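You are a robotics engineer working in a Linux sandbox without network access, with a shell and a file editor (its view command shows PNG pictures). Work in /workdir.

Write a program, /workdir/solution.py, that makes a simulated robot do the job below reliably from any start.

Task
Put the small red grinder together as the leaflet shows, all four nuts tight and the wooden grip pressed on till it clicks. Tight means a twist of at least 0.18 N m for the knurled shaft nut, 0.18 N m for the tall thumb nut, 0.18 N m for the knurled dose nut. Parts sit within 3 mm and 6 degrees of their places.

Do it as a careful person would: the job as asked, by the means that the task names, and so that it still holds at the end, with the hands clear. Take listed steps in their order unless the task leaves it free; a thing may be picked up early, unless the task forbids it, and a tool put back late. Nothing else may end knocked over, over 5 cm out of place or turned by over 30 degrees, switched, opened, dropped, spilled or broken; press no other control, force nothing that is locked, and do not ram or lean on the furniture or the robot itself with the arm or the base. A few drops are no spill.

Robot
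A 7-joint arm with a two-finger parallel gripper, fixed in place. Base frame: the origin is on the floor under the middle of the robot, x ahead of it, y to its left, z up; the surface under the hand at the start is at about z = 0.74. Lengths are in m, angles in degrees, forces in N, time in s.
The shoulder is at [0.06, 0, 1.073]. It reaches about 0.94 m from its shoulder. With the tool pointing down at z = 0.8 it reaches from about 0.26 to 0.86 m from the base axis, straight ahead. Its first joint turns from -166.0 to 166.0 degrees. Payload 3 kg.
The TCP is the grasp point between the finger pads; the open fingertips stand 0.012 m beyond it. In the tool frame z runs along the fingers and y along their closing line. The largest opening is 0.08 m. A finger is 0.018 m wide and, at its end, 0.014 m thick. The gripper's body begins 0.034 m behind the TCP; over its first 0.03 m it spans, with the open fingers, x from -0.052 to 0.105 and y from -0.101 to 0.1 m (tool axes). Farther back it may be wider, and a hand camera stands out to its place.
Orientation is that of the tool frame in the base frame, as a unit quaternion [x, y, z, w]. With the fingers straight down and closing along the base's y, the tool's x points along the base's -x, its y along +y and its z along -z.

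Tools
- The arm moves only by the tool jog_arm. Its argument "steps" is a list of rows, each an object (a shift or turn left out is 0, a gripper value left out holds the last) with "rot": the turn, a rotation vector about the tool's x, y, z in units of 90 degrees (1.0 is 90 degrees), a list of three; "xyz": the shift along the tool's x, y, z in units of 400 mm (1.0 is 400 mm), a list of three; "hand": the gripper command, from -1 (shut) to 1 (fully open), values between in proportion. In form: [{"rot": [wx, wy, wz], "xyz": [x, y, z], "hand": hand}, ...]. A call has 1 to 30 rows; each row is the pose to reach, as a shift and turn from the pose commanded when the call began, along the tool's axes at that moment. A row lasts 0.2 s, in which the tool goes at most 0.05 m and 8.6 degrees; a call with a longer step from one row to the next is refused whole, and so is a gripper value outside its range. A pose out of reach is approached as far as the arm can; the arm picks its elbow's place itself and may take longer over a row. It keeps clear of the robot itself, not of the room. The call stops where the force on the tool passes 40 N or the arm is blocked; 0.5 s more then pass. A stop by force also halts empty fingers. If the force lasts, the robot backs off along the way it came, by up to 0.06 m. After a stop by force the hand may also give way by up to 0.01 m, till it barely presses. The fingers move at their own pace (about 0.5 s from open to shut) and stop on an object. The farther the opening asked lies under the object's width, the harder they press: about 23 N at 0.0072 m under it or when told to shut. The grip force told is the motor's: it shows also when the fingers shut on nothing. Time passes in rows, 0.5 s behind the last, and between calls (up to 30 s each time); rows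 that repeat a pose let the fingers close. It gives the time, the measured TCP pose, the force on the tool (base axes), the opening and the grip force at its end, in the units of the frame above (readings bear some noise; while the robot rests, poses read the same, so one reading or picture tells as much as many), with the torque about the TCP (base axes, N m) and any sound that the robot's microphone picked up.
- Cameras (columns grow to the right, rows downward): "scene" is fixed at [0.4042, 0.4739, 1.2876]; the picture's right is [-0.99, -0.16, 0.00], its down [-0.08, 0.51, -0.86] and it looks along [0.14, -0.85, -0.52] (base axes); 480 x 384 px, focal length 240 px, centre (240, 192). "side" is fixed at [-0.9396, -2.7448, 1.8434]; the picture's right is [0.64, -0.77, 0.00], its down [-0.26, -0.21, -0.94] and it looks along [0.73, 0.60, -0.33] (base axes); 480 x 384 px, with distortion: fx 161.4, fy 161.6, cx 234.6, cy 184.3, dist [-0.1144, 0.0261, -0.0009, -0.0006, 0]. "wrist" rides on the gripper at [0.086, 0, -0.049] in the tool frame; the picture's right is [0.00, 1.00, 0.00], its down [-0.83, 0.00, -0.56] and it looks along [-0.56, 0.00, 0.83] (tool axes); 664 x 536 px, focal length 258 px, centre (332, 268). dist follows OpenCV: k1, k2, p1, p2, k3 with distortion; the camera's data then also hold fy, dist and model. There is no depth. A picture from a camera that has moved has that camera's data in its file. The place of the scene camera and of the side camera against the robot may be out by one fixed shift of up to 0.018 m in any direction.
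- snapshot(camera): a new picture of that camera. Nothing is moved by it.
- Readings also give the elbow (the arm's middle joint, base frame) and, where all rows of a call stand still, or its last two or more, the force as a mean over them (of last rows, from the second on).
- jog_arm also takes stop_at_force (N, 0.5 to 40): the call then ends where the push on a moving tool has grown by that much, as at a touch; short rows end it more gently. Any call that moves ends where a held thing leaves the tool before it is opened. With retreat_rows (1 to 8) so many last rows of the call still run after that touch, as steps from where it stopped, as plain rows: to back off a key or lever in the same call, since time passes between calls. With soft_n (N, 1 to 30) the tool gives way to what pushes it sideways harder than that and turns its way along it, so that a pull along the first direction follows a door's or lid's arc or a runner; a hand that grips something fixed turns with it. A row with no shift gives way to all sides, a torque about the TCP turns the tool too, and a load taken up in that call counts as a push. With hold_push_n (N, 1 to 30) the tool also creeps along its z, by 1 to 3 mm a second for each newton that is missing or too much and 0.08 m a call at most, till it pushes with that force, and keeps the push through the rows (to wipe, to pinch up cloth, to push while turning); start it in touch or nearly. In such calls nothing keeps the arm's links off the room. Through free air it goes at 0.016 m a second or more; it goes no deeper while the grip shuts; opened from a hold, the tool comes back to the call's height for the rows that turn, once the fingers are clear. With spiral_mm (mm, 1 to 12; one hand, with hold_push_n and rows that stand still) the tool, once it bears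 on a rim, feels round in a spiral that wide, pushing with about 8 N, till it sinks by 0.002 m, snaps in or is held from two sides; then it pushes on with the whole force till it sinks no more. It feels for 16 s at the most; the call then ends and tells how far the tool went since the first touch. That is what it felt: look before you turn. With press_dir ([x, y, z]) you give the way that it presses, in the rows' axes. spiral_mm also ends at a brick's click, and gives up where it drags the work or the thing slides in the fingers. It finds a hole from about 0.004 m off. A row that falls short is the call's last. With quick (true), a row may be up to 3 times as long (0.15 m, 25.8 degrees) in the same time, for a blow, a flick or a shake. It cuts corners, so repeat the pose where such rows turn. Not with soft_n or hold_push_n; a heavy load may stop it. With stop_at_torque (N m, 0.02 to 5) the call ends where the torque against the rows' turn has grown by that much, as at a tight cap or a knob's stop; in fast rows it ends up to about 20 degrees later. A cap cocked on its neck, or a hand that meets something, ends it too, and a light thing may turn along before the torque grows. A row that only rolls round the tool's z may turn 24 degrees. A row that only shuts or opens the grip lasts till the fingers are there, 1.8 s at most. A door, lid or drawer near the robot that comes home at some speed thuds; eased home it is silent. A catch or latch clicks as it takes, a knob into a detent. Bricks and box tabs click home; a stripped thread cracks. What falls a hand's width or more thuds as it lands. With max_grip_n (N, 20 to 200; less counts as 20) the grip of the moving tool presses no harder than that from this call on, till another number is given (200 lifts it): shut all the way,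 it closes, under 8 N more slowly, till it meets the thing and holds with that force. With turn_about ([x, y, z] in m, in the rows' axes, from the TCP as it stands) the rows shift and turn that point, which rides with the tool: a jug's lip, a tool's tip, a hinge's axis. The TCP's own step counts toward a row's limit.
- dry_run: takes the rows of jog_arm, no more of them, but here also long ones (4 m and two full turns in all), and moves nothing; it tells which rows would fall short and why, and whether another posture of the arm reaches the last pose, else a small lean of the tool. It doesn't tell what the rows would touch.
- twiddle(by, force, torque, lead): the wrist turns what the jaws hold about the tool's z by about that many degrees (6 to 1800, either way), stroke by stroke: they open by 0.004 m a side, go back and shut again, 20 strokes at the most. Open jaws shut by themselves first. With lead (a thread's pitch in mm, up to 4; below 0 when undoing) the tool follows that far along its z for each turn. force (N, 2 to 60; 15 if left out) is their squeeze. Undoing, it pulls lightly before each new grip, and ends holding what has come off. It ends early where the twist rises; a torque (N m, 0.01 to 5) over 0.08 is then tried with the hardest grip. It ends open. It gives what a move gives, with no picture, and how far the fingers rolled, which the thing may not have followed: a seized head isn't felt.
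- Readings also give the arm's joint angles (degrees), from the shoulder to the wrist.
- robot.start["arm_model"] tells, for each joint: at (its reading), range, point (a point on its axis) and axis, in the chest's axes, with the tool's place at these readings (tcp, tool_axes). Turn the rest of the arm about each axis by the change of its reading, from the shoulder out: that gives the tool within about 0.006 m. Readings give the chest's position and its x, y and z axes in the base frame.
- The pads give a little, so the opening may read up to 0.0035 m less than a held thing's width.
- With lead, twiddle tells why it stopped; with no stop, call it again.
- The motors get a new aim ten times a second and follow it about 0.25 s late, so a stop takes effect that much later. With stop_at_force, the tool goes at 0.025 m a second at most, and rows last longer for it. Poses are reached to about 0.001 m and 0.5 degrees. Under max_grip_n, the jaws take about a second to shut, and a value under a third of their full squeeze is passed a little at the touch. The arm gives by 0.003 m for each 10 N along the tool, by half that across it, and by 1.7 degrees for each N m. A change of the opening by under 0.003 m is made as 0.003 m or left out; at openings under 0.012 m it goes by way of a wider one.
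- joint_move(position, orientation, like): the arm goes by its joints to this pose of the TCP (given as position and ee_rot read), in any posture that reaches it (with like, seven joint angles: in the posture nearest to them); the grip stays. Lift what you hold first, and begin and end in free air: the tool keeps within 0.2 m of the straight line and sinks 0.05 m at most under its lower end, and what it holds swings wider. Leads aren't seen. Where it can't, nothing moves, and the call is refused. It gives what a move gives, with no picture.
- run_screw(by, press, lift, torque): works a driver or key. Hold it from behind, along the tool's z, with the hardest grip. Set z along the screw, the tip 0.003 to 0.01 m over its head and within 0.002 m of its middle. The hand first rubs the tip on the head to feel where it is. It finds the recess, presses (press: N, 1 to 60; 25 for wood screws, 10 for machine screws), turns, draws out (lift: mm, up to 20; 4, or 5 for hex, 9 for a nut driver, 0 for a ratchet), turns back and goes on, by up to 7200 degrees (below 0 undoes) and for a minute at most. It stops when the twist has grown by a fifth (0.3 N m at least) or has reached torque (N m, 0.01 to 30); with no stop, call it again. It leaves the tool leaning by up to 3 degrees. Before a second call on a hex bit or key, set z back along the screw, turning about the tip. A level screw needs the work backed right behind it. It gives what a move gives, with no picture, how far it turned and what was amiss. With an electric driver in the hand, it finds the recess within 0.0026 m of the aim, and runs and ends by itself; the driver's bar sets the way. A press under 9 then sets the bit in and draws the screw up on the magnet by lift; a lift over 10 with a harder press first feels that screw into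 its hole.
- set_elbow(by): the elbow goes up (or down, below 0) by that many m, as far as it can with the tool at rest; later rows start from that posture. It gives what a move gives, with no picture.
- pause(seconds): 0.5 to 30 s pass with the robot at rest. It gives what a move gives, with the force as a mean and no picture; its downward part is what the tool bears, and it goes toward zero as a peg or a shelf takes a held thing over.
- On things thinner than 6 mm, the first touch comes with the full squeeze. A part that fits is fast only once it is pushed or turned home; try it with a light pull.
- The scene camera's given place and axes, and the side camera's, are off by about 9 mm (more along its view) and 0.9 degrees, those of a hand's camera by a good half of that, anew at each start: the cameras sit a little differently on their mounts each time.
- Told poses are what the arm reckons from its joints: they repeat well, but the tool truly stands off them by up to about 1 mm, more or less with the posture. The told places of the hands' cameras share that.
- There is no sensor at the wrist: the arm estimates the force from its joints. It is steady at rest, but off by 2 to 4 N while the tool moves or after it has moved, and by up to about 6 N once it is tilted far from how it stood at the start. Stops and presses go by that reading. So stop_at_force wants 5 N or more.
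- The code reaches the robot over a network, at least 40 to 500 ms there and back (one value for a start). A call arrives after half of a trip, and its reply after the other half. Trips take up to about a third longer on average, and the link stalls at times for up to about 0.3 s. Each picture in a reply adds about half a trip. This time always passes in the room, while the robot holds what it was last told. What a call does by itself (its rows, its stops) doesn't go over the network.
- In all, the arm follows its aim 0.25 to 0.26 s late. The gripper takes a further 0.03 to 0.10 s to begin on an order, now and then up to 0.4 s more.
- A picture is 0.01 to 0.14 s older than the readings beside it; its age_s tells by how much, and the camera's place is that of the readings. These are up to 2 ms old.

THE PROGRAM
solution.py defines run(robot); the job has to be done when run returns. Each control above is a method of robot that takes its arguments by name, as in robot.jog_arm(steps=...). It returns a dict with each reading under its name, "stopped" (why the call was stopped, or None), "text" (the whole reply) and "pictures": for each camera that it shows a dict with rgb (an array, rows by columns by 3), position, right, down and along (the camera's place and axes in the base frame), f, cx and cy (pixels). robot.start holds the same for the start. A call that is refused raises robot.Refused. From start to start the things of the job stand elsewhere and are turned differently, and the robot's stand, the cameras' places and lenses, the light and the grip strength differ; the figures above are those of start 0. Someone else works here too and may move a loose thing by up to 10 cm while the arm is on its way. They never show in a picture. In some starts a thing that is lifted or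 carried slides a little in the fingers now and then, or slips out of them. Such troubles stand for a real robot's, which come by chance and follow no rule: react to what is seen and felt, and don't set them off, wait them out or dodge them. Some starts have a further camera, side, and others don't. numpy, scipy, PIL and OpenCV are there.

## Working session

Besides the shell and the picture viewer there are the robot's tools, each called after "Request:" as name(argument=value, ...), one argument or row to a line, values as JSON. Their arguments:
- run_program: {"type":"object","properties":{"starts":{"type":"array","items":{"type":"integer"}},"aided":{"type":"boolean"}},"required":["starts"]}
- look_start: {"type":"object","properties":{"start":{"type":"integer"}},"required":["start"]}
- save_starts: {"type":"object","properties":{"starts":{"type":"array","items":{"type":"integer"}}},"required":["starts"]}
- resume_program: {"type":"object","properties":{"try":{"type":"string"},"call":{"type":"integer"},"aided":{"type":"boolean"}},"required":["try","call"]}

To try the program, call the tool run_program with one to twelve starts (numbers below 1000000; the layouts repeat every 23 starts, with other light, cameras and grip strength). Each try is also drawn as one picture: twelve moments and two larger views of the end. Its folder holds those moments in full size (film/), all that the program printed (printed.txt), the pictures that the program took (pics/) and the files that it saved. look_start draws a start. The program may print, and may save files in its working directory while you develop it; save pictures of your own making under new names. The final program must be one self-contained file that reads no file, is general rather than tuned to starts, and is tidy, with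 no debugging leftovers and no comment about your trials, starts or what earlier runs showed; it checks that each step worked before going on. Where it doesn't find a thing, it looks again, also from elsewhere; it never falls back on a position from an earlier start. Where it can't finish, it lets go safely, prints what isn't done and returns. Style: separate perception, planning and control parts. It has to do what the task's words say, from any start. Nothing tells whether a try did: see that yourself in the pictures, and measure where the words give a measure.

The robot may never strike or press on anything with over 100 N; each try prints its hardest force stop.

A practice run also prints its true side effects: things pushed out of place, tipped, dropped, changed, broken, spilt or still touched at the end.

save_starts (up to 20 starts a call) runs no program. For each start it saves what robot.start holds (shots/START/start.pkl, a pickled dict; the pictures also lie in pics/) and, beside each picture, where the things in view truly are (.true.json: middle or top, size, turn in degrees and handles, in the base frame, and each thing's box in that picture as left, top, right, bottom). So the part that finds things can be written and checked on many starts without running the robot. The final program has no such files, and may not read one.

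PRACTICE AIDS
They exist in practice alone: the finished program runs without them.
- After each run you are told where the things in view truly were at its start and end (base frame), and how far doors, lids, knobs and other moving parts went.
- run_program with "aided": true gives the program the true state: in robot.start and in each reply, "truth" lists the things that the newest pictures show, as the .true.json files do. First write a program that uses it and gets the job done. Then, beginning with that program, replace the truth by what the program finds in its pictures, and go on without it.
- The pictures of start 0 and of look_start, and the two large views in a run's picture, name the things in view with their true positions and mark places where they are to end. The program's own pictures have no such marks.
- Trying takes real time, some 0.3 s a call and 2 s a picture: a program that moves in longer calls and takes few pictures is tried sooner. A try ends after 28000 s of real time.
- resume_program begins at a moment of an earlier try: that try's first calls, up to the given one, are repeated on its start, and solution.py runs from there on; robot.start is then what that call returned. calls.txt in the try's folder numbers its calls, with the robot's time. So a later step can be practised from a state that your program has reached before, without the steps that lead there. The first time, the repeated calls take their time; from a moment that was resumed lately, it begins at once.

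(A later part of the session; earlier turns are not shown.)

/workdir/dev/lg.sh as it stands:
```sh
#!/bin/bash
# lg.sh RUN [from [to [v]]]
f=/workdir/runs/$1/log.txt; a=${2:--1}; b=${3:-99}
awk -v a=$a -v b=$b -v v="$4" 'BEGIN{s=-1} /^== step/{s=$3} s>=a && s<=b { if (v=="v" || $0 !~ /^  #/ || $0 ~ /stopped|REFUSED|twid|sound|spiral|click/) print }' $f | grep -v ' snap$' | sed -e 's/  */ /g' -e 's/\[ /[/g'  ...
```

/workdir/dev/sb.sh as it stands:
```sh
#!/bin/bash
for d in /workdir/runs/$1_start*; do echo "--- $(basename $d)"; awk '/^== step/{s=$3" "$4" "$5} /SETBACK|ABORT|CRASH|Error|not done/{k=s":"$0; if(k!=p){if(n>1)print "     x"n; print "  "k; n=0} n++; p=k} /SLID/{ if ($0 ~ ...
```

Request:
run_program(
  starts=[115,116,117,118,119,120,121,122,123,124,125,126],
  aided=true,
)

```text
start 115: the program ran to its end; ended at 2519 s after 1013 calls; force stops 0; side effects: none; picture: runs/022_start115/film.png
truly, at the start (base frame, m): burr carrier middle [0.608, -0.125, 0.747], turned 149.0 degrees; burr ring middle [0.589, 0.141, 0.744], turned 45.0 degrees; coil spring middle [0.636, -0.221, 0.747], turned 136.0 degrees; coil spring middle [0.673, 0.119, 0.747], turned -70.0 degrees; burr housing middle [0.786, 0.099, 0.765], turned -153.0 degrees; amber hopper middle [0.663, -0.304, 0.789], turned -133.0 degrees; finger guard middle [0.83, -0.152, 0.778], turned -142.0 degrees; large hopper lid middle [0.498, -0.509, 0.755], turned 138.0 degrees; doser star middle [0.447, -0.035, 0.75], turned 35.0 degrees; dose plate middle [0.332, -0.395, 0.747], turned -131.0 degrees; doser sweeper middle [0.143, -0.379, 0.746], turned -155.0 degrees; doser glass middle [0.322, -0.661, 0.779], turned 105.0 degrees; small doser lid middle [0.058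, -0.482, 0.755], turned -107.0 degrees; grounds tray middle [0.258, -0.302, 0.748], turned -132.0 degrees; knurled shaft nut middle [0.788, -0.249, 0.747], turned 52.0 degrees; tall thumb nut middle [0.562, -0.184, 0.752], turned 13.0 degrees
truly, at the end (base frame, m): coil spring middle [0.488, -0.324, 0.896], turned 49.0 degrees; burr housing middle [0.527, -0.287, 0.912], turned -135.0 degrees; amber hopper middle [0.527, -0.287, 0.973], turned -89.0 degrees; finger guard middle [0.527, -0.286, 0.975], turned -156.0 degrees; large hopper lid middle [0.527, -0.286, 1.031], turned -118.0 degrees; dose plate middle [0.448, -0.207, 0.867], turned -10.0 degrees; doser glass middle [0.447, -0.206, 0.879], turned -137.0 degrees; small doser lid middle [0.449, -0.208, 0.927], turned -73.0 degrees; grounds tray middle [0.429, -0.191, 0.764], turned 45.0 degrees; tall thumb nut middle [0.565, -0.248, 0.932], turned 63.0 degrees; tall thumb nut middle [0.489, -0.324, 0.932], turned 64.0 degrees; wooden lever grip middle [0.384, -0.271, 0.849], turned -127.0 degrees

start 116: the program ran to its end; ended at 2674 s after 978 calls; force stops 0; side effects: none; picture: runs/022_start116/film.png
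truly, at the start (base frame, m): burr carrier middle [0.497, 0.696, 0.747], turned -40.0 degrees; burr ring middle [0.309, 0.453, 0.744], turned 27.0 degrees; coil spring middle [0.227, 0.422, 0.761], turned -146.0 degrees; burr housing middle [0.229, 0.678, 0.765], turned -153.0 degrees; amber hopper middle [0.39, 0.554, 0.789], turned 46.0 degrees; finger guard middle [0.211, 0.818, 0.778], turned 54.0 degrees; large hopper lid middle [0.67, 0.395, 0.755], turned -46.0 degrees; doser star middle [0.54, 0.068, 0.75], turned 124.0 degrees; dose plate middle [0.565, 0.608, 0.747], turned 1.0 degrees; doser sweeper middle [0.596, 0.252, 0.746], turned -161.0 degrees; doser glass middle [0.742, 0.297, 0.779], turned -37.0 degrees; small doser lid middle [0.681, 0.1, 0.755], turned -134.0 degrees; grounds tray middle [0.487, 0.183, 0.748], turned 137.0 degrees; knurled shaft nut middle [0.011, 0.626, 0.747], turned -139.0 degrees; tall thumb nut middle [0.107, 0.467, 0.753], turned 23.0 degrees; tall thumb nut middle [0.244, 0.463, 0.753], turned 147.0 degrees
truly, at the end (base frame, m): burr housing middle [0.499, 0.455, 0.912], turned -45.0 degrees; amber hopper middle [0.499, 0.455, 0.973], turned 30.0 degrees; finger guard middle [0.499, 0.455, 0.975], turned 58.0 degrees; large hopper lid middle [0.5, 0.455, 1.031], turned -92.0 degrees; doser star middle [0.42, 0.377, 0.85], turned -106.0 degrees; dose plate middle [0.42, 0.377, 0.867], turned -178.0 degrees; doser glass middle [0.418, 0.376, 0.879], turned -47.0 degrees; small doser lid middle [0.42, 0.377, 0.927], turned -89.0 degrees; grounds tray middle [0.403, 0.359, 0.764], turned 135.0 degrees; tall thumb nut middle [0.537, 0.418, 0.932], turned -9.0 degrees; tall thumb nut middle [0.46, 0.494, 0.932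], turned -85.0 degrees; wooden lever grip middle [0.483, 0.313, 0.849], turned -62.0 degrees

start 117: the program did not end by itself; ended at 257 s after 128 calls; force stops 0; side effects: none; picture: runs/022_start117/film.png
truly, at the start (base frame, m): burr carrier middle [0.465, 0.543, 0.747], turned -65.0 degrees; burr ring middle [0.179, 0.741, 0.744], turned 167.0 degrees; coil spring middle [0.11, 0.554, 0.751], turned -53.0 degrees; coil spring middle [0.039, 0.564, 0.751], turned 145.0 degrees; burr housing middle [0.066, 0.78, 0.765], turned 52.0 degrees; amber hopper middle [0.333, 0.612, 0.789], turned -111.0 degrees; finger guard middle [0.211, 0.531, 0.778], turned 122.0 degrees; large hopper lid middle [0.551, 0.386, 0.755], turned 54.0 degrees; doser star middle [0.413, 0.324, 0.75], turned -8.0 degrees; dose plate middle [0.503, 0.222, 0.747], turned 162.0 degrees; doser sweeper middle [0.562, 0.177, 0.746], turned 44.0 degrees; doser glass middle [0.638, 0.259, 0.779], turned -113.0 degrees; small doser lid middle [0.629, 0.051, 0.755], turned 68.0 degrees; grounds tray middle [0.345, 0.152, 0.748], turned -127.0 degrees; knurled shaft nut middle [0.16, 0.586, 0.747], turned 160.0 degrees; tall thumb nut middle [0.282, 0.707, 0.753], turned -1.0 degrees
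truly, at the end (base frame, m):

start 118: the program ran to its end; ended at 2206 s after 903 calls; force stops 0; side effects: none; picture: runs/022_start118/film.png
truly, at the start (base frame, m): burr carrier middle [0.624, 0.549, 0.747], turned -81.0 degrees; burr ring middle [0.695, 0.317, 0.744], turned 70.0 degrees; coil spring middle [0.707, 0.609, 0.751], turned 88.0 degrees; coil spring middle [0.37, 0.487, 0.751], turned 145.0 degrees; burr housing middle [0.555, 0.423, 0.765], turned -178.0 degrees; amber hopper middle [0.531, 0.312, 0.789], turned 179.0 degrees; finger guard middle [0.76, 0.477, 0.778], turned -52.0 degrees; large hopper lid middle [0.676, -0.038, 0.755], turned -61.0 degrees; doser star middle [0.772, 0.168, 0.75], turned 106.0 degrees; dose plate middle [0.528, -0.126, 0.747], turned 129.0 degrees; doser sweeper middle [0.525, -0.275, 0.746], turned 86.0 degrees; doser glass middle [0.668, -0.271, 0.779], turned -115.0 degrees; small doser lid middle [0.418, -0.292, 0.755], turned -139.0 degrees; grounds tray middle [0.475, 0.014, 0.748], turned 115.0 degrees; knurled shaft nut middle [0.45, 0.626, 0.747], turned 10.0 degrees; tall thumb nut middle [0.44, 0.584, 0.751], turned -81.0 degrees
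truly, at the end (base frame, m): coil spring middle [0.626, 0.116, 0.896], turned 45.0 degrees; burr housing middle [0.626, 0.17, 0.912], turned -90.0 degrees; amber hopper middle [0.626, 0.17, 0.973], turned 159.0 degrees; large hopper lid middle [0.625, 0.169, 1.031], turned -101.0 degrees; dose plate middle [0.513, 0.17, 0.867], turned 19.0 degrees; doser glass middle [0.51, 0.17, 0.879], turned -90.0 degrees; small doser lid middle [0.514, 0.17, 0.927], turned -79.0 degrees; grounds tray middle [0.488, 0.169, 0.764], turned 90.0 degrees; tall thumb nut middle [0.625, 0.116, 0.932], turned -18.0 degrees; tall thumb nut middle [0.625, 0.224, 0.932], turned 72.0 degrees; wooden lever grip middle [0.513, 0.08, 0.849], turned -141.0 degrees

start 119: the program ran to its end; ended at 2628 s after 1078 calls; force stops 0; side effects: none; picture: runs/022_start119/film.png
truly, at the start (base frame, m): burr carrier middle [0.294, 0.535, 0.747], turned -133.0 degrees; burr ring middle [-0.055, 0.674, 0.744], turned -1.0 degrees; coil spring middle [0.165, 0.703, 0.751], turned 121.0 degrees; coil spring middle [0.221, 0.734, 0.751], turned 178.0 degrees; burr housing middle [0.18, 0.605, 0.765], turned -117.0 degrees; amber hopper middle [0.494, 0.578, 0.789], turned 104.0 degrees; finger guard middle [0.4, 0.686, 0.778], turned -53.0 degrees; large hopper lid middle [0.568, 0.347, 0.755], turned 36.0 degrees; doser star middle [0.477, 0.279, 0.75], turned -45.0 degrees; dose plate middle [0.619, 0.226, 0.747], turned -61.0 degrees; doser sweeper middle [0.523, 0.164, 0.746], turned 65.0 degrees; doser glass middle [0.726, 0.175, 0.779], turned 137.0 degrees; small doser lid middle [0.675, 0.0, 0.755], turned 33.0 degrees; grounds tray middle [0.41, 0.194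, 0.748], turned -47.0 degrees; knurled shaft nut middle [0.302, 0.74, 0.747], turned 37.0 degrees; tall thumb nut middle [0.015, 0.62, 0.753], turned 174.0 degrees
truly, at the end (base frame, m): coil spring middle [0.389, 0.495, 0.896], turned 95.0 degrees; coil spring middle [0.466, 0.418, 0.896], turned 152.0 degrees; burr housing middle [0.428, 0.456, 0.912], turned -45.0 degrees; amber hopper middle [0.428, 0.456, 0.973], turned 168.0 degrees; large hopper lid middle [0.428, 0.456, 1.031], turned -29.0 degrees; doser glass middle [0.348, 0.376, 0.879], turned -45.0 degrees; small doser lid middle [0.348, 0.378, 0.927], turned 78.0 degrees; grounds tray middle [0.332, 0.359, 0.764], turned -45.0 degrees; tall thumb nut middle [0.389, 0.494, 0.932], turned 134.0 degrees; tall thumb nut middle [0.466, 0.418, 0.932], turned -26.0 degrees; wooden lever grip middle [0.412, 0.313, 0.849], turned -13.0 degrees

start 120: the program ran to its end; ended at 2120 s after 858 calls; force stops 0; side effects: none; picture: runs/022_start120/film.png
truly, at the start (base frame, m): burr carrier middle [0.207, 0.34, 0.747], turned -10.0 degrees; burr ring middle [0.519, 0.561, 0.744], turned 136.0 degrees; coil spring middle [0.088, 0.813, 0.751], turned 177.0 degrees; coil spring middle [0.08, 0.416, 0.751], turned -71.0 degrees; burr housing middle [0.157, 0.7, 0.765], turned 94.0 degrees; amber hopper middle [0.349, 0.554, 0.79], turned 141.0 degrees; finger guard middle [0.381, 0.741, 0.778], turned -5.0 degrees; large hopper lid middle [0.592, 0.374, 0.755], turned 152.0 degrees; doser star middle [0.502, 0.255, 0.75], turned -62.0 degrees; dose plate middle [0.566, 0.18, 0.747], turned -56.0 degrees; doser sweeper middle [0.824, 0.221, 0.746], turned -70.0 degrees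; doser glass middle [0.725, 0.277, 0.779], turned 148.0 degrees; small doser lid middle [0.691, 0.022, 0.755], turned -140.0 degrees; grounds tray middle [0.435, 0.15, 0.748], turned -45.0 degrees; knurled shaft nut middle [-0.053, 0.694, 0.747], turned 3.0 degrees; tall thumb nut middle [0.047, 0.655, 0.753], turned 40.0 degrees
truly, at the end (base frame, m): burr housing middle [0.428, 0.456, 0.912], turned -45.0 degrees; amber hopper middle [0.428, 0.457, 0.973], turned 147.0 degrees; large hopper lid middle [0.429, 0.456, 1.031], turned 97.0 degrees; dose plate middle [0.349, 0.377, 0.867], turned 79.0 degrees; doser glass middle [0.347, 0.375, 0.879], turned -45.0 degrees; small doser lid middle [0.349, 0.377, 0.927], turned -95.0 degrees; grounds tray middle [0.332, 0.359, 0.764], turned 135.0 degrees; tall thumb nut middle [0.466, 0.418, 0.932], turned 1.0 degrees; tall thumb nut middle [0.389, 0.494, 0.932], turned -23.0 degrees; wooden lever grip middle [0.412, 0.313, 0.849], turned -47.0 degrees

start 121: the program ran to its end; ended at 2690 s after 1114 calls; force stops 0; side effects: none; picture: runs/022_start121/film.png
truly, at the start (base frame, m): burr carrier middle [0.482, 0.058, 0.747], turned 43.0 degrees; burr ring middle [0.519, 0.474, 0.744], turned -26.0 degrees; coil spring middle [0.574, 0.364, 0.751], turned -16.0 degrees; coil spring middle [0.71, 0.181, 0.751], turned -145.0 degrees; burr housing middle [0.778, 0.457, 0.765], turned -179.0 degrees; amber hopper middle [0.811, 0.161, 0.789], turned -2.0 degrees; finger guard middle [0.792, 0.321, 0.778], turned 42.0 degrees; large hopper lid middle [0.867, -0.014, 0.755], turned 104.0 degrees; doser star middle [0.672, -0.137, 0.75], turned -63.0 degrees; dose plate middle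 [0.471, -0.255, 0.747], turned -6.0 degrees; doser sweeper middle [0.778, -0.125, 0.746], turned -161.0 degrees; doser glass middle [0.765, -0.296, 0.779], turned 137.0 degrees; small doser lid middle [0.565, -0.308, 0.755], turned 6.0 degrees; grounds tray middle [0.532, -0.145, 0.748], turned -101.0 degrees; knurled shaft nut middle [0.689, 0.265, 0.747], turned 117.0 degrees; tall thumb nut middle [0.511, 0.444, 0.755], turned -45.0 degrees
truly, at the end (base frame, m): coil spring middle [0.725, 0.074, 0.896], turned 50.0 degrees; burr housing middle [0.725, 0.02, 0.912], turned -90.0 degrees; amber hopper middle [0.726, 0.02, 0.973], turned 8.0 degrees; large hopper lid middle [0.867, -0.014, 0.755], turned 104.0 degrees; doser star middle [0.613, 0.02, 0.85], turned 150.0 degrees; dose plate middle [0.614, 0.02, 0.867], turned 126.0 degrees; doser sweeper middle [0.613, 0.02, 0.88], turned 90.0 degrees; doser glass middle [0.611, 0.021, 0.879], turned -90.0 degrees; small doser lid middle [0.613, 0.02, 0.927], turned 46.0 degrees; grounds tray middle [0.532, -0.145, 0.748], turned -101.0 degrees; tall thumb nut middle [0.725, 0.074, 0.932], turned 71.0 degrees; tall thumb nut middle [0.725, -0.034, 0.932], turned -46.0 degrees; knurled dose nut middle [0.613, 0.02, 0.895], turned -166.0 degrees; wooden lever grip middle [0.613, -0.07, 0.849], turned -83.0 degrees; leaflet middle [1.051, 0.14, 0.873], turned 90.0 degrees
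not done large lid

start 122: the program ran to its end; ended at 2105 s after 832 calls; force stops 0; side effects: none; picture: runs/022_start122/film.png
truly, at the start (base frame, m): burr carrier middle [0.571, 0.487, 0.747], turned 19.0 degrees; burr ring middle [0.792, 0.369, 0.744], turned 167.0 degrees; coil spring middle [0.479, 0.328, 0.751], turned 173.0 degrees; burr housing middle [0.487, 0.625, 0.765], turned 140.0 degrees; amber hopper middle [0.655, 0.32, 0.792], turned -90.0 degrees; finger guard middle [0.771, 0.181, 0.778], turned -88.0 degrees; large hopper lid middle [0.68, -0.032, 0.755], turned -27.0 degrees; doser star middle [0.537, -0.02, 0.75], turned -85.0 degrees; dose plate middle [0.611, -0.358, 0.747], turned -8.0 degrees; doser sweeper middle [0.563, -0.224, 0.746], turned -9.0 degrees; doser glass middle [0.699, -0.186, 0.779], turned 124.0 degrees; small doser lid middle [0.51, -0.397, 0.755], turned 4.0 degrees; grounds tray middle [0.424, -0.073, 0.748], turned -88.0 degrees; knurled shaft nut middle [0.803, 0.296, 0.747], turned -126.0 degrees; tall thumb nut middle [0.717, 0.415, 0.753], turned -61.0 degrees; tall thumb nut middle [0.369, 0.072, 0.753], turned 88.0 degrees
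truly, at the end (base frame, m): coil spring middle [0.625, 0.174, 0.896], turned 149.0 degrees; burr housing middle [0.626, 0.12, 0.912], turned -90.0 degrees; amber hopper middle [0.626, 0.12, 0.973], turned -110.0 degrees; large hopper lid middle [0.626, 0.119, 1.031], turned 84.0 degrees; dose plate middle [0.513, 0.12, 0.867], turned 127.0 degrees; doser glass middle [0.511, 0.12, 0.879], turned -91.0 degrees; small doser lid middle [0.514, 0.12, 0.927], turned 64.0 degrees; grounds tray middle [0.489, 0.119, 0.764], turned 90.0 degrees; tall thumb nut middle [0.625, 0.174, 0.932], turned -47.0 degrees; wooden lever grip middle [0.513, 0.03, 0.849], turned -105.0 degrees

start 123: the program ran to its end; ended at 2431 s after 988 calls; force stops 0; side effects: none; picture: runs/022_start123/film.png
truly, at the start (base frame, m): burr carrier middle [0.299, 0.773, 0.747], turned -10.0 degrees; burr ring middle [-0.074, 0.627, 0.744], turned -40.0 degrees; coil spring middle [0.304, 0.516, 0.751], turned -101.0 degrees; burr housing middle [0.199, 0.693, 0.765], turned 23.0 degrees; amber hopper middle [0.367, 0.605, 0.79], turned 34.0 degrees; finger guard middle [0.227, 0.496, 0.778], turned -117.0 degrees; large hopper lid middle [0.661, 0.29, 0.755], turned -147.0 degrees; doser star middle [0.546, 0.525, 0.75], turned -47.0 degrees; dose plate middle [0.629, -0.033, 0.747], turned -128.0 degrees; doser sweeper middle [0.598, 0.172, 0.746], turned -3.0 degrees; doser glass middle [0.705, 0.103, 0.779], turned 163.0 degrees; small doser lid middle [0.537, 0.066, 0.755], turned -65.0 degrees; grounds tray middle [0.414, 0.215, 0.748], turned -52.0 degrees; knurled shaft nut middle [0.156, 0.583, 0.747], turned 43.0 degrees; tall thumb nut middle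 [0.179, 0.362, 0.751], turned 27.0 degrees; tall thumb nut middle [0.082, 0.761, 0.753], turned -51.0 degrees
truly, at the end (base frame, m): coil spring middle [0.39, 0.494, 0.896], turned 33.0 degrees; coil spring middle [0.467, 0.418, 0.896], turned -156.0 degrees; burr housing middle [0.428, 0.456, 0.912], turned -45.0 degrees; amber hopper middle [0.428, 0.456, 0.973], turned 49.0 degrees; large hopper lid middle [0.429, 0.456, 1.031], turned -122.0 degrees; doser glass middle [0.348, 0.376, 0.879], turned -45.0 degrees; small doser lid middle [0.349, 0.377, 0.927], turned -21.0 degrees; grounds tray middle [0.332, 0.359, 0.764], turned 135.0 degrees; tall thumb nut middle [0.389, 0.494, 0.932], turned 148.0 degrees; tall thumb nut middle [0.466, 0.418, 0.932], turned 22.0 degrees; wooden lever grip middle [0.412, 0.313, 0.849], turned -59.0 degrees

start 124: the program ran to its end; ended at 2328 s after 957 calls; force stops 0; side effects: none; picture: runs/022_start124/film.png
truly, at the start (base frame, m): burr carrier middle [0.257, 0.364, 0.747], turned 60.0 degrees; burr ring middle [0.418, 0.581, 0.744], turned 33.0 degrees; burr housing middle [0.436, 0.738, 0.765], turned -88.0 degrees; amber hopper middle [0.466, 0.399, 0.789], turned -61.0 degrees; finger guard middle [0.622, 0.688, 0.778], turned -61.0 degrees; large hopper lid middle [0.478, 0.08, 0.755], turned -1.0 degrees; doser star middle [0.639, 0.228, 0.75], turned 170.0 degrees; dose plate middle [0.388, -0.041, 0.747], turned 172.0 degrees; doser sweeper middle [0.545, 0.173, 0.746], turned -169.0 degrees; doser glass middle [0.528, -0.143, 0.779], turned 27.0 degrees; small doser lid middle [0.332, -0.2, 0.755], turned -142.0 degrees; grounds tray middle [0.3, 0.106, 0.748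], turned -89.0 degrees; knurled shaft nut middle [0.279, 0.736, 0.747], turned 1.0 degrees; tall thumb nut middle [0.211, 0.196, 0.753], turned 177.0 degrees; tall thumb nut middle [0.217, 0.455, 0.753], turned 73.0 degrees; knurled dose nut middle [0.458, -0.053, 0.749], turned 13.0 degrees
truly, at the end (base frame, m): coil spring middle [0.475, 0.215, 0.896], turned 150.0 degrees; burr housing middle [0.475, 0.27, 0.912], turned -90.0 degrees; amber hopper middle [0.466, 0.399, 0.789], turned -61.0 degrees; finger guard middle [0.622, 0.688, 0.778], turned -61.0 degrees; large hopper lid middle [0.478, 0.08, 0.755], turned -1.0 degrees; doser star middle [0.363, 0.27, 0.85], turned -17.0 degrees; dose plate middle [0.388, -0.041, 0.747], turned 172.0 degrees; doser sweeper middle [0.545, 0.173, 0.746], turned -169.0 degrees; small doser lid middle [0.332, -0.2, 0.755], turned -142.0 degrees; grounds tray middle [0.3, 0.106, 0.748], turned -89.0 degrees; knurled shaft nut middle [0.475, 0.27, 0.909], turned -25.0 degrees; tall thumb nut middle [0.475, 0.216, 0.932], turned -42.0 degrees; tall thumb nut middle [0.475, 0.324, 0.932], turned 23.0 degrees; wooden lever grip middle [0.61, 0.484, 0.751], turned 101.0 degrees; leaflet middle [0.768, -0.053, 0.873], turned -87.0 degrees; leaflet middle [0.801, 0.39, 0.873], turned 90.0 degrees
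not done doser star

start 125: the program ran to its end; ended at 1940 s after 783 calls; force stops 0; side effects: none; picture: runs/022_start125/film.png
truly, at the start (base frame, m): burr carrier middle [0.581, 0.559, 0.747], turned 109.0 degrees; burr ring middle [0.35, 0.412, 0.744], turned 155.0 degrees; coil spring middle [0.45, 0.45, 0.751], turned 72.0 degrees; coil spring middle [0.121, 0.557, 0.751], turned 94.0 degrees; burr housing middle [0.363, 0.804, 0.765], turned -115.0 degrees; amber hopper middle [0.478, 0.659, 0.789], turned -160.0 degrees; finger guard middle [0.194, 0.596, 0.778], turned -113.0 degrees; large hopper lid middle [0.757, 0.287, 0.755], turned 8.0 degrees; doser star middle [0.353, 0.27, 0.75], turned 15.0 degrees; dose plate middle [0.672, 0.182, 0.747], turned 109.0 degrees; doser sweeper middle [0.779, 0.092, 0.746], turned 121.0 degrees; doser glass middle [0.86, 0.136, 0.779], turned -35.0 degrees; small doser lid middle [0.757, -0.065, 0.755], turned -125.0 degrees; grounds tray middle [0.522, 0.142, 0.748], turned 118.0 degrees; knurled shaft nut middle [0.407, 0.473, 0.747], turned 114.0 degrees; tall thumb nut middle [0.352, 0.534, 0.753], turned -1.0 degrees
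truly, at the end (base frame, m): burr housing middle [0.57, 0.386, 0.912], turned -45.0 degrees; amber hopper middle [0.57, 0.386, 0.973], turned 176.0 degrees; large hopper lid middle [0.57, 0.386, 1.031], turned -37.0 degrees; doser star middle [0.49, 0.307, 0.85], turned -165.0 degrees; dose plate middle [0.49, 0.307, 0.867], turned -146.0 degrees; doser glass middle [0.489, 0.304, 0.879], turned -44.0 degrees; small doser lid middle [0.49, 0.306, 0.927], turned -80.0 degrees; grounds tray middle [0.472, 0.29, 0.764], turned 135.0 degrees; tall thumb nut middle [0.531, 0.424, 0.932], turned 114.0 degrees; tall thumb nut middle [0.607, 0.347, 0.932], turned -28.0 degrees; wooden lever grip middle [0.554, 0.243, 0.849], turned -37.0 degrees

start 126: the program ran to its end; ended at 2139 s after 822 calls; force stops 0; side effects: none; picture: runs/022_start126/film.png
truly, at the start (base frame, m): burr carrier middle [0.188, 0.731, 0.747], turned 160.0 degrees; burr ring middle [0.109, 0.655, 0.744], turned 96.0 degrees; coil spring middle [0.204, 0.374, 0.751], turned 118.0 degrees; coil spring middle [0.205, 0.662, 0.751], turned 59.0 degrees; burr housing middle [0.026, 0.784, 0.765], turned 48.0 degrees; amber hopper middle [0.375, 0.665, 0.789], turned 134.0 degrees; finger guard middle [0.269, 0.802, 0.778], turned 93.0 degrees; large hopper lid middle [0.627, 0.387, 0.755], turned -26.0 degrees; doser star middle [0.288, 0.227, 0.75], turned -98.0 degrees; dose plate middle [0.577, 0.218, 0.747], turned 43.0 degrees; doser sweeper middle [0.57, 0.126, 0.746], turned -136.0 degrees; doser glass middle [0.77, 0.168, 0.779], turned 54.0 degrees; small doser lid middle [0.611, 0.043, 0.755], turned -109.0 degrees; grounds tray middle [0.447, 0.27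, 0.748], turned -49.0 degrees; knurled shaft nut middle [-0.02, 0.537, 0.747], turned 17.0 degrees; tall thumb nut middle [0.252, 0.529, 0.753], turned -119.0 degrees
truly, at the end (base frame, m): coil spring middle [0.466, 0.418, 0.896], turned 33.0 degrees; burr housing middle [0.428, 0.456, 0.912], turned -45.0 degrees; amber hopper middle [0.428, 0.456, 0.973], turned 129.0 degrees; large hopper lid middle [0.428, 0.456, 1.031], turned -62.0 degrees; doser glass middle [0.348, 0.376, 0.879], turned -45.0 degrees; small doser lid middle [0.35, 0.378, 0.927], turned -65.0 degrees; grounds tray middle [0.332, 0.359, 0.764], turned 135.0 degrees; tall thumb nut middle [0.466, 0.418, 0.932], turned -3.0 degrees; tall thumb nut middle [0.39, 0.494, 0.932], turned 2.0 degrees; wooden lever grip middle [0.412, 0.313, 0.849], turned -16.0 degrees
```

```bash
cd /workdir; dev/sb.sh 022; ls runs/022_start117; cat runs/022_start117/printed.txt | tail; tail -5 runs/022_start117/calls.txt
```

```text
--- 022_start115
 9 dose plate: SETBACK the dose plate has slipped
 13 wooden grip: track s0.71 SLID d[3.2 0.2 2.6] r[0.1 8.2 0. ] 
--- 022_start116
 : track s0.80 SLID d[-0.2 -0.1 5.7] r[ 0.1 -0.4 -0. ] TRUTH off[-1.1 -0.1 -0. ] tilt0 yaw-7
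 7 thumb nut: SETBACK the thumb nut has slipped
 7 thumb nut: track s0.71 SLID d[-0.6 0.1 3.1] r[0. 2.9 0. ] TRUTH off[0.2 0.8 2.2] tilt2 yaw-53
 12 doser glass: SETBACK the doser glass is not where it was
 12 doser glass: SETBACK something is not where it was
--- 022_start117
--- 022_start118
 13 wooden grip: SETBACK the wooden grip is not where it was
--- 022_start119
 1 burr ring: SETBACK the burr ring has slipped
 11 dose nut: SETBACK the dose nut has slipped
 11 dose nut: SETBACK the arm was stopped on its way
 11 dose nut: track s0.83 SLID d[-1.3 0. 6.3] r[-0.2 -5.9 -0.2] TRUTH off[ 0.8 -0. -0.1] tilt8 yaw0
 11 dose nut: SETBACK the dose nut has shifted in the fingers
 11 dose nut: track s0.28 SLID d[-6. 0.2 -9.5] r[ 0.1 -3. -0. ] TRUTH off[ 6.3 0.4 -9. ] tilt90 yaw-90
 x2
--- 022_start120
 13 wooden grip: SETBACK something is not where it was
--- 022_start121
 4 spring : SETBACK the spring has slipped
 4 spring : SETBACK the spring does not sit right
 4 spring : SETBACK the spring has slipped
 7 thumb nut: SETBACK something is not where it was
 17 large lid: SETBACK the hand cannot get at the large lid
 x3
 17 large lid:not done large lid
--- 022_start122
 0 burr carrier: SETBACK the burr carrier does not sit right
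--- 022_start123
 1 burr ring: track s0.68 SLID d[-0. 0.1 3.7] r[-0.1 0. 0.2] TRUTH off[ 0.1 0.3 -0.4] tilt0 yaw-65
 6 thumb nut: SETBACK the thumb nut is not where it was
 6 thumb nut: SETBACK something is not where it was
 9 dose plate: SETBACK the dose plate has slipped
 13 wooden grip: track s0.79 SLID d[-2.5 -0.6 3.2] r[ 1.2 -8. 0. ] 
 x2
--- 022_start124
 8 doser star: SETBACK the doser star does not sit right
 8 doser star: SETBACK the doser star is not to be seen
 x3
 8 doser star:not done doser star
--- 022_start125
--- 022_start126
 18 grounds tray: SETBACK the grounds tray is not where it was
 18 grounds tray: SETBACK something is not where it was
calls.txt
film
film.png
log.txt
pics
printed.txt
solution.py
trace.pkl
124 250.2 s pause
125 250.4 s snapshot
126 255.9 s jog_arm
127 257.1 s pause
128 257.2 s snapshot
```

```bash
cd /workdir && cat runs/022_start117/printed.txt; ls -la runs/022_start117 runs/022_start116 | head -30; W=200 dev/lg.sh 022_start117 -1 1 | tail -12; dmesg 2>/dev/null | tail -5; free -m
```

```text
runs/022_start116:
total 5420
drwxr-xr-x  4 agent agent    4096 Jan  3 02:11 .
drwxr-xr-x 88 agent agent    4096 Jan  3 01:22 ..
-rw-r--r--  1 agent agent   19813 Jan  1  1970 calls.txt
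drwxr-xr-x  2 agent agent    4096 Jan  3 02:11 film
-rw-r--r--  1 agent agent 1665208 Jan  1  1970 film.png
-rw-r--r--  1 agent agent   81713 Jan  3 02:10 log.txt
drwxr-xr-x  2 agent agent   20480 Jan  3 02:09 pics
-rw-r--r--  1 agent agent       0 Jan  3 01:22 printed.txt
-rw-r--r--  1 agent agent  151214 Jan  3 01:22 solution.py
-rw-r--r--  1 agent agent 3589905 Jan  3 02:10 trace.pkl

runs/022_start117:
total 2052
drwxr-xr-x  4 agent agent    4096 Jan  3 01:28 .
drwxr-xr-x 88 agent agent    4096 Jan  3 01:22 ..
-rw-r--r--  1 agent agent    2359 Jan  1  1970 calls.txt
drwxr-xr-x  2 agent agent    4096 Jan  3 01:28 film
-rw-r--r--  1 agent agent 1608037 Jan  1  1970 film.png
-rw-r--r--  1 agent agent    5889 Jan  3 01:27 log.txt
drwxr-xr-x  2 agent agent    4096 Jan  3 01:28 pics
-rw-r--r--  1 agent agent       0 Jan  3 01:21 printed.txt
-rw-r--r--  1 agent agent  151214 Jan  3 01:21 solution.py
-rw-r--r--  1 agent agent  311004 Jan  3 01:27 trace.pkl
 search 0.5 30s found ['grounds tray[223 207 9]', 'large lid[-88 184 15]', 'hopper[-93 -127 49]', 'doser glass[-66 340 39]', 'small lid[89 481 16]', 'burr housing[-21 -436 25]', 'rack[212 -269 9]', 'r
 search 0.3 2s found ['thumb nut[-123 -231 15]'] missing []
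 search 0.3 0s found [] missing []
== step 0 burr carrier (call 48)
 confirm large lid True s0.44 n2 d[-0.8 -0.6 0.1] r[0.5 0.8 -0.] TRUTH off[-2.3 1.1 0.1] tilt0 yaw100
 plan 0s burr carrier direct 3.6 [c0.4 lean5 w24 o37 t0 at[-140.7 13.5 7.9] q[52 50 1 90 3 44 -144]] -> [c2.1 lean5 w24 o33 t0 at[1.5 -0. 152.5] q[58 12 0 132 -3 32 26]]
 confirm burr carrier True s0.70 n3 d[0.3 0.1 0.2] r[-0.1 -0.2 0.1] TRUTH off[1.2 -0.2 -0.8] tilt0 yaw-19
 grip burr carrier s0.43 n400 o22.4 d[-0.1 0.2 0.] r[0.1 0.1 0.8] TRUTH off[1.1 -0.3 0.2] tilt0 yaw-19
 track s0.70 TRUTH off[-2. 0.2 -0.5] tilt0 yaw181
 #75 [18, 6] t160 [-0.8 -0.4 167.7] l5 F[0.4 -0.4 1.1] o22.4 g37 q[51 12 6 132 -6 32 26] stopped in row 18 (force)
 inspect burr carrier s0.54 d[-0.4 -0.1 0.5] r[-0.1 -0.4 0.5] TRUTH off[-1.6 -0.9 -1.] tilt0 yaw182
== step 1 burr ring (call 84)
               total        used        free      shared  buff/cache   available
Mem:            3984         270        3797          13          82        3714
Swap:              0           0           0
```

```bash
cd /workdir && W=200 dev/lg.sh 022_start121 -1 -1 | tail -12; W=200 dev/lg.sh 022_start121 17 17 | head -30; echo; W=200 dev/lg.sh 022_start124 8 8 v | head -40
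```

```text
 calib s0.71 n6 body [724.7 20.5 740.] 179.86586108325864 mount [-1.5 -3.4 -4.8] [0.3 -0.2 0.]
 search 0.5 19s found ['grounds tray[193 165 8]', 'large lid[-143 34 14]', 'hopper[-86 -142 50]', 'doser glass[-40 317 39]', 'small lid[159 328 16]', 'burr housing[-52 -437 25]', 'rack[210 -270 10]', 
 search 0.3 2s found ['burr ring[207 -454 5]', 'thumb nut[-79 17 10]'] missing []
 search 0.3 0s found [] missing []
== step 17 large lid (call 975)
 plan 6s None
 SETBACK the hand cannot get at the large lid
 search 0.5 0s found [] missing ['large lid']
 suspects large lid 10s ['[-143 33 14]t0']
 match s0.99 (array([-142. , 33.2, 15.1]), 't0', 'TRUTH off[-0.4 1. -0.1] tilt0 yaw-166')
 search 0.3 0s found [] missing []
 plan 6s None
 SETBACK the hand cannot get at the large lid
 search 0.5 0s found [] missing ['large lid']
 suspects large lid 9s ['[-142 33 14]t0', '[4 -59 181]t161']
 match s0.99 (array([-141.9, 33.3, 15.]), 't0', 'TRUTH off[-0.5 0.9 0.] tilt0 yaw-166')
 search 0.3 0s found [] missing []
 plan 6s None
 SETBACK the hand cannot get at the large lid
 search 0.5 0s found [] missing ['large lid']
 suspects large lid 9s ['[-142 33 14]t0', '[3 -58 183]t162']
 match s1.00 (array([-141.9, 33.2, 15.2]), 't0', 'TRUTH off[-0.4 1. -0.2] tilt0 yaw-166')
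 search 0.3 0s found [] missing []
not done large lid
hardest []

== step 8 doser star (call 409)
 #410 [23] t1228 [-151.3 49.1 195.1] l12 F[-0.8 -0.2 -0.9] o37.8 g0 q[24 25 -3 102 2 64 0]
 #411 [2] t1229 [-151.1 49.3 154.8] l12 F[-2. -0.5 -0.7] o37.8 g0 q[24 28 -3 104 2 60 0]
 #414 [11] t1233 [-145.9 176.9 140.4] l24 F[-1.4 -0.4 -0.4] o37.8 g0 q[-11 19 17 127 34 33 -104]
 plan 0s doser star direct 7.9 [c3.3 lean15 w22 o35 t0 at[-164.4 39.9 10.5] q[17 44 3 98 10 49 32]] -> [c3.5 lean15 w22 o35 t0 at[112. 0. 114.] q[44 0 0 154 -33 28 -67]]
 #417 [1] h35 t1236 [-146.1 176.6 140.5] l24 F[-1.3 -0.3 -0.3] o34.7 g0 q[-10 19 17 127 34 33 -104]
 #418 [21] t1242 [-165.4 39.7 220.2] l15 F[-1.7 -0.7 -1.1] o34.7 g0 q[16 26 4 98 8 68 36]
 #419 [30, 8] t1248 [-164.7 40.3 74.2] l15 F[-2.5 -0.7 -0.7] o34.7 g0 q[18 39 2 100 10 53 32]
 #420 [3, 8] t1249 [-165.6 40.3 60.] l15 F[-2.9 -2. 0.8] o34.7 g0 q[17 41 2 99 10 52 32]
 posture [17 41 2 99 10 52 32] planned [17 44 3 98 10 49 32] crowding [6.9 2.]
 confirm doser star True s0.70 n3 d[-0.3 0.1 0.6] r[-0. -0.2 0.] TRUTH off[0.1 1.1 -0.8] tilt0 yaw-100
 #423 [1] t1252 [-165. 40.3 51.] l15 F[-1.4 0.7 0.4] o34.7 g0 q[18 41 2 100 10 51 32]
 #424 [8, 6.0] t1254 [-165.1 40.7 28.1] l15 F[-1.7 -0.4 -0.6] o34.7 g0 q[18 44 2 99 11 49 32]
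 #425 [1] h0 t1255 [-165.1 40.7 28.2] l15 F[-1.4 -0.2 -0.7] o20.3 g32 q[18 44 2 99 11 49 32]
 grip doser star s0.69 n845 o20.3 d[0. 0.3 0.3] r[0.1 -0. -0.4] TRUTH off[0.1 1.6 -0.5] tilt0 yaw-100
 #428 [7, 12] t1259 [-164.7 40.7 53.1] l15 F[-0.9 -0.7 1.] o20.3 g32 q[18 41 2 100 10 51 32]
 #429 [30] t1266 [113. 0.7 224.1] l15 F[-0.1 1.1 -1.5] o20.3 g31 q[31 -16 16 154 -16 42 -81]
 #430 [1] t1266 [112.8 0.9 196.2] l15 F[-1. 0.7 -0.2] o20.3 g32 q[30 -11 16 154 -19 37 -79]
 track s0.81 TRUTH off[-0.4 0.2 -0.9] tilt0 yaw-300
 #433 [1] t1269 [112.7 0.7 188.4] l15 F[-2.3 0.5 -2.2] o20.3 g32 q[29 -10 17 154 -21 36 -77]
 #434 [29, 6] t1275 [111.9 0.7 132.2] l15 F[-1.7 1.2 -0.9] o19.6 g32 q[26 0 17 154 -33 28 -66]
 #435 [1] h35 t1276 [112. 0.7 132.2] l15 F[-1.7 1.3 -0.7] o35.3 g0 q[26 0 17 154 -33 29 -66]
 #436 [6, 12] t1278 [112.3 0.5 154.1] l15 F[-0.9 0.5 -1.2] o35.3 g0 q[27 -4 17 155 -27 31 -71]
 #437 [16] t1282 [108.6 2.4 217.9] l12 F[-0.7 1.3 -1.3] o35.3 g0 q[23 -9 19 144 -1 55 -17]
 #440 [15] t1288 [150.2 -25.5 207.2] l12 F[-1.4 0.2 -0.1] o35.3 g0 q[15 -17 38 155 -3 39 94]
 inspect doser star s0.37 d[0.4 -0. -1.5] r[-1.8 -1.5 9.1] TRUTH off[-0.2 1.5 1.5] tilt0 yaw-287
 #443 [30] t1297 [101.5 -17.3 216.2] l1 F[-1.2 0.1 0.5] o35.3 g0 q[41 -11 2 150 -1 40 -122]
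 #444 [5] t1299 [91.5 -12.2 213.2] l0 F[-2.8 0.4 -0.6] o35.3 g0 q[44 -9 -2 149 0 41 -159]
 inspect doser star s0.33 d[0.2 0.2 -0.3] r[0.2 -0.1 7.1] TRUTH off[-0.3 1.6 0.3] tilt0 yaw-287
 SETBACK the doser star does not sit right
 #447 [11] t1305 [-42.4 50.2 330.3] l0 F[-1.9 1. -1.2] o35.3 g0 q[33 -7 -7 126 -1 60 -134]
 #450 [23] t1312 [211.2 2.5 356.1] l11 F[-0.5 0.7 0.6] o35.3 g0 q[25 -36 20 146 20 79 35]
 #451 set_[0.01] t1313 [211.3 2.4 356.1] l11 F[-0.2 0.4 0.] o35.3 g0 q[32 -35 14 146 17 78 37]
 #454 [30] t1322 [61.1 -126.7 342.2] l3 F[-0.8 0.4 -0.4] o35.3 g0 q[52 -2 -5 119 2 65 -160]
 #455 [5] t1323 [37.3 -148.6 329.3] l0 F[-1.6 0.1 0.9] o35.3 g0 q[52 3 -4 114 0 63 -192]
 #458 [30] t1331 [151.5 20.1 352.5] l11 F[-2.3 -0.1 -1.5] o35.3 g0 q[36 -27 5 141 6 77 4]
 #459 [2] t1332 [160.2 30.3 350.8] l12 F[-1.2 1.3 -0.2] o35.3 g0 q[34 -29 7 142 7 78 17]
 #462 [21] t1339 [-35. 41. 330.1] l0 F[-1.1 -0.2 0.7] o35.3 g0 q[44 -7 -16 127 -2 60 -132]
 #465 [26] t1346 [219.9 -41. 329.4] l0 F[-0.1 -0.9 -0.4] o35.3 g0 q[35 -34 22 150 14 63 66]
 #466 set_[0.01] t1347 [219.8 -41. 329.5] l0 F[-0.9 -0.4 0.8] o35.3 g0 q[40 -33 16 150 10 62 69]
```

```bash
cd /workdir && sed -n 84,128p runs/022_start117/calls.txt | awk '{printf "%s:%s(%s) ",$1,$4,$2}'; echo; ls runs/022_start117/pics | tail -4; grep -a -n "== step [123]" runs/018_start94/log.txt runs/015_start25/log.txt; W=200 dev/lg.sh 018_start94 1 2
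```

```text
84:snapshot(175.7) 85:jog_arm(179.9) 86:pause(181.1) 87:snapshot(181.2) 88:jog_arm(187.4) 89:pause(188.6) 90:snapshot(188.8) 91:jog_arm(191.0) 92:jog_arm(194.9) 93:jog_arm(199.7) 94:pause(200.9) 95:snapshot(201.1) 96:jog_arm(202.1) 97:jog_arm(204.4) 98:jog_arm(205.9) 99:pause(207.1) 100:snapshot(207.3) 101:jog_arm(209.5) 102:jog_arm(210.9) 103:pause(212.1) 104:pause(213.2) 105:jog_arm(216.6) 106:pause(217.8) 107:snapshot(218.0) 108:jog_arm(222.5) 109:pause(223.7) 110:snapshot(223.8) 111:jog_arm(226.1) 112:pause(227.3) 113:snapshot(227.5) 114:jog_arm(233.8) 115:pause(235.0) 116:snapshot(235.2) 117:jog_arm(239.7) 118:pause(240.8) 119:snapshot(241.0) 120:jog_arm(244.9) 121:pause(246.1) 122:snapshot(246.2) 123:jog_arm(249.0) 124:pause(250.2) 125:snapshot(250.4) 126:jog_arm(255.9) 127:pause(257.1) 128:snapshot(257.2) 
151_wrist.json
151_wrist.png
155_wrist.json
155_wrist.png
runs/018_start94/log.txt:69:== step 1 burr ring (call 81)
runs/018_start94/log.txt:142:== step 2 shaft nut (call 149)
runs/018_start94/log.txt:186:== step 3 spring (call 194)
runs/018_start94/log.txt:471:== step 10 sweeper (call 487)
runs/018_start94/log.txt:504:== step 11 dose nut (call 521)
runs/018_start94/log.txt:549:== step 12 doser glass (call 568)
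runs/018_start94/log.txt:581:== step 13 wooden grip (call 601)
runs/018_start94/log.txt:626:== step 14 small lid (call 648)
runs/018_start94/log.txt:656:== step 15 hopper (call 679)
runs/018_start94/log.txt:687:== step 16 finger guard (call 710)
runs/018_start94/log.txt:719:== step 17 large lid (call 743)
runs/018_start94/log.txt:750:== step 18 grounds tray (call 775)
runs/018_start94/log.txt:802:== step 19 recheck wooden grip
runs/018_start94/log.txt:808:== step 19 recheck small lid
runs/018_start94/log.txt:814:== step 19 recheck large lid
runs/015_start25/log.txt:87:== step 1 burr ring (call 100)
runs/015_start25/log.txt:135:== step 2 shaft nut (call 146)
runs/015_start25/log.txt:224:== step 3 spring (call 228)
runs/015_start25/log.txt:568:== step 10 sweeper (call 551)
runs/015_start25/log.txt:602:== step 11 dose nut (call 584)
runs/015_start25/log.txt:647:== step 12 doser glass (call 629)
runs/015_start25/log.txt:680:== step 13 wooden grip (call 663)
runs/015_start25/log.txt:727:== step 14 small lid (call 709)
runs/015_start25/log.txt:761:== step 15 hopper (call 742)
runs/015_start25/log.txt:795:== step 16 finger guard (call 774)
runs/015_start25/log.txt:830:== step 17 large lid (call 809)
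runs/015_start25/log.txt:864:== step 18 grounds tray (call 841)
== step 1 burr ring (call 81)
 confirm hopper True s0.87 n2 d[-2.1 -2.3 -0.2] r[-0.3 0.1 -0.] TRUTH off[-2.2 -0. 0.] tilt0 yaw-66
 confirm finger guard True s0.85 n2 d[-3.2 -2.1 0.3] r[0.2 -0.2 -0.] TRUTH off[-1.8 0.8 1.3] tilt0 yaw167
 confirm thumb nut True s0.77 n2 d[-3.5 -2.2 0.1] r[0.1 2.2 0.5] TRUTH off[-1.4 0.4 0.6] tilt90 yaw44
 plan 1s burr ring direct 2.1 [c0.0 lean0 w50 o63 t0 at[-73.7 -328.6 4.7] q[81 62 0 69 0 49 -49]] -> [c0.8 lean0 w50 o63 t0 at[0. 0. 157.5] q[57 13 0 128 0 39 -28]]
 confirm burr ring True s0.77 n3 d[0.3 -0.3 0.5] r[-0.1 0. 0.] TRUTH off[0.6 0.5 -0.2] tilt0 yaw212
 grip burr ring s0.63 n490 o48.7 d[0.1 -0.4 0.1] r[-0. -0.1 -0.] TRUTH off[0.6 0.4 0.9] tilt0 yaw212
 #98 [7, 12] t182 [-72.9 -328.6 39.7] l0 F[-0.3 -1.2 -1.9] o0.0 g33 q[76 59 8 71 -8 50 -45] stopped in row 7: the held thing left the tool; the commanded pose is now the measured one
 SETBACK the burr ring has slipped
 search 0.5 0s found [] missing ['burr ring']
 match s0.73 (array([-73.2, -328.9, 5.]), 't1', 'TRUTH off[0.8 -0.2 -1.] tilt0 yaw213')
 match s0.37 (array([-77.5, -326.2, 25.1]), 't54', 'TRUTH off[5.1 -2.9 -21.1] tilt0 yaw213')
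 match s0.73 (array([-73.2, -328.9, 5.]), 't1', 'TRUTH off[0.8 -0.2 -1.] tilt0 yaw213')
 match s0.73 (array([-73.2, -328.9, 5.]), 't1', 'TRUTH off[0.8 -0.2 -1.] tilt0 yaw213')
 match s0.25 (array([-62.8, -330.7, 20.5]), 't69', 'TRUTH off[-9.6 1.7 -16.5] tilt0 yaw213')
 match s0.73 (array([-73.3, -329. , 5.]), 't2', 'TRUTH off[0.9 -0.1 -1.] tilt0 yaw213')
 suspects burr ring 5s ['[-73 -329 5]t2', '[-77 -326 25]t54', '[-63 -331 20]t69']
 match s0.76 (array([-73.2, -329.1, 4.5]), 't1', 'TRUTH off[0.8 -0. -0.5] tilt0 yaw213')
 search 0.3 0s found [] missing []
 plan 1s burr ring direct 2.1 [c0.0 lean1 w50 o63 t1 at[-73.4 -329.2 4.7] q[81 61 0 69 0 49 -49]] -> [c0.8 lean0 w50 o63 t0 at[0. 0. 157.5] q[57 13 0 128 0 39 -28]]
 confirm burr ring True s0.75 n3 d[0.2 -0.2 0.4] r[-0.3 0.2 0.] TRUTH off[0.6 0.4 -0.] tilt0 yaw213
 grip burr ring s0.64 n500 o48.5 d[0. -0.3 -0.1] r[-0. -0.2 -0.] TRUTH off[-0.3 0.3 0.9] tilt0 yaw213
 track s0.80 TRUTH off[0.4 -0.3 0.] tilt0 yaw167
 inspect burr ring s0.63 d[-0.3 0.2 0.2] r[0.5 -0.1 -0.] TRUTH off[0.5 -0.6 -0.7] tilt0 yaw168
== step 2 shaft nut (call 149)
 confirm thumb nut True s0.84 n2 d[-0.4 -2.5 2.6] r[0.2 0.5 0.] 
 plan 0s shaft nut direct 0.2 [c0.1 lean10 w30 o43 t0 at[49.6 -231.1 7.3] q[88 38 -6 116 -13 25 -85]] -> [c0.1 lean10 w30 o43 t0 at[0. 0. 176.] q[60 14 -1 123 -11 50 -48]]
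 confirm shaft nut True s1.12 n3 d[-0.4 -0. -0.4] r[0. 0.3 -0.] TRUTH off[-0.1 -0.1 -0.1] tilt0 yaw205
 grip shaft nut s0.57 n282 o27.2 d[-0. -0.3 0.1] r[-0. 0.1 -0.] TRUTH off[0.2 0.3 -0.] tilt0 yaw204
 track s0.80 TRUTH off[0.4 -0.4 0.3] tilt1 yaw138
 #173 [6, 6.0] t316 [-0. -1.1 185.2] l10 F[1.6 -1. 0.5] o27.2 g42 q[68 14 -9 123 -8 49 -50] stopped in row 6 (force)
 inspect shaft nut s0.71 d[0. 0. -0.] r[0.4 0.3 0.] TRUTH off[0.2 -0.4 0.] tilt0 yaw138
 #185 twid[1800, 20, 0.3, np.float64(1.25)] t402 [0.1 -0.4 184.3] l0 F[1. -1.3 -1.4] o44.5 g0 q[105 17 -48 127 19 43 119] fingers rolled: 1080.0 strokes: 7
 #186 twid[1800, 20, 0.3, np.float64(1.25)] t467 [0.3 -0.9 181.5] l0 F[1.9 -0.9 -0.6] o42.4 g0 q[105 17 -48 128 19 42 119] fingers rolled: 900.0 strokes: 6
 #187 twid[1800, 20, 0.3, np.float64(1.25)] t492 [0.3 -0.4 181.2] l1 F[0.9 -0.2 -1.] o42.8 g0 q[80 12 -23 128 6 40 67] fingers rolled: 149.0 strokes: 3 stopped: the twist at the wrist rose to the torq
 inspect shaft nut s0.58 d[0.6 0. -0.2] r[0. -0.8 0.] TRUTH off[-0.3 -0.5 0.2] tilt0 yaw146
```

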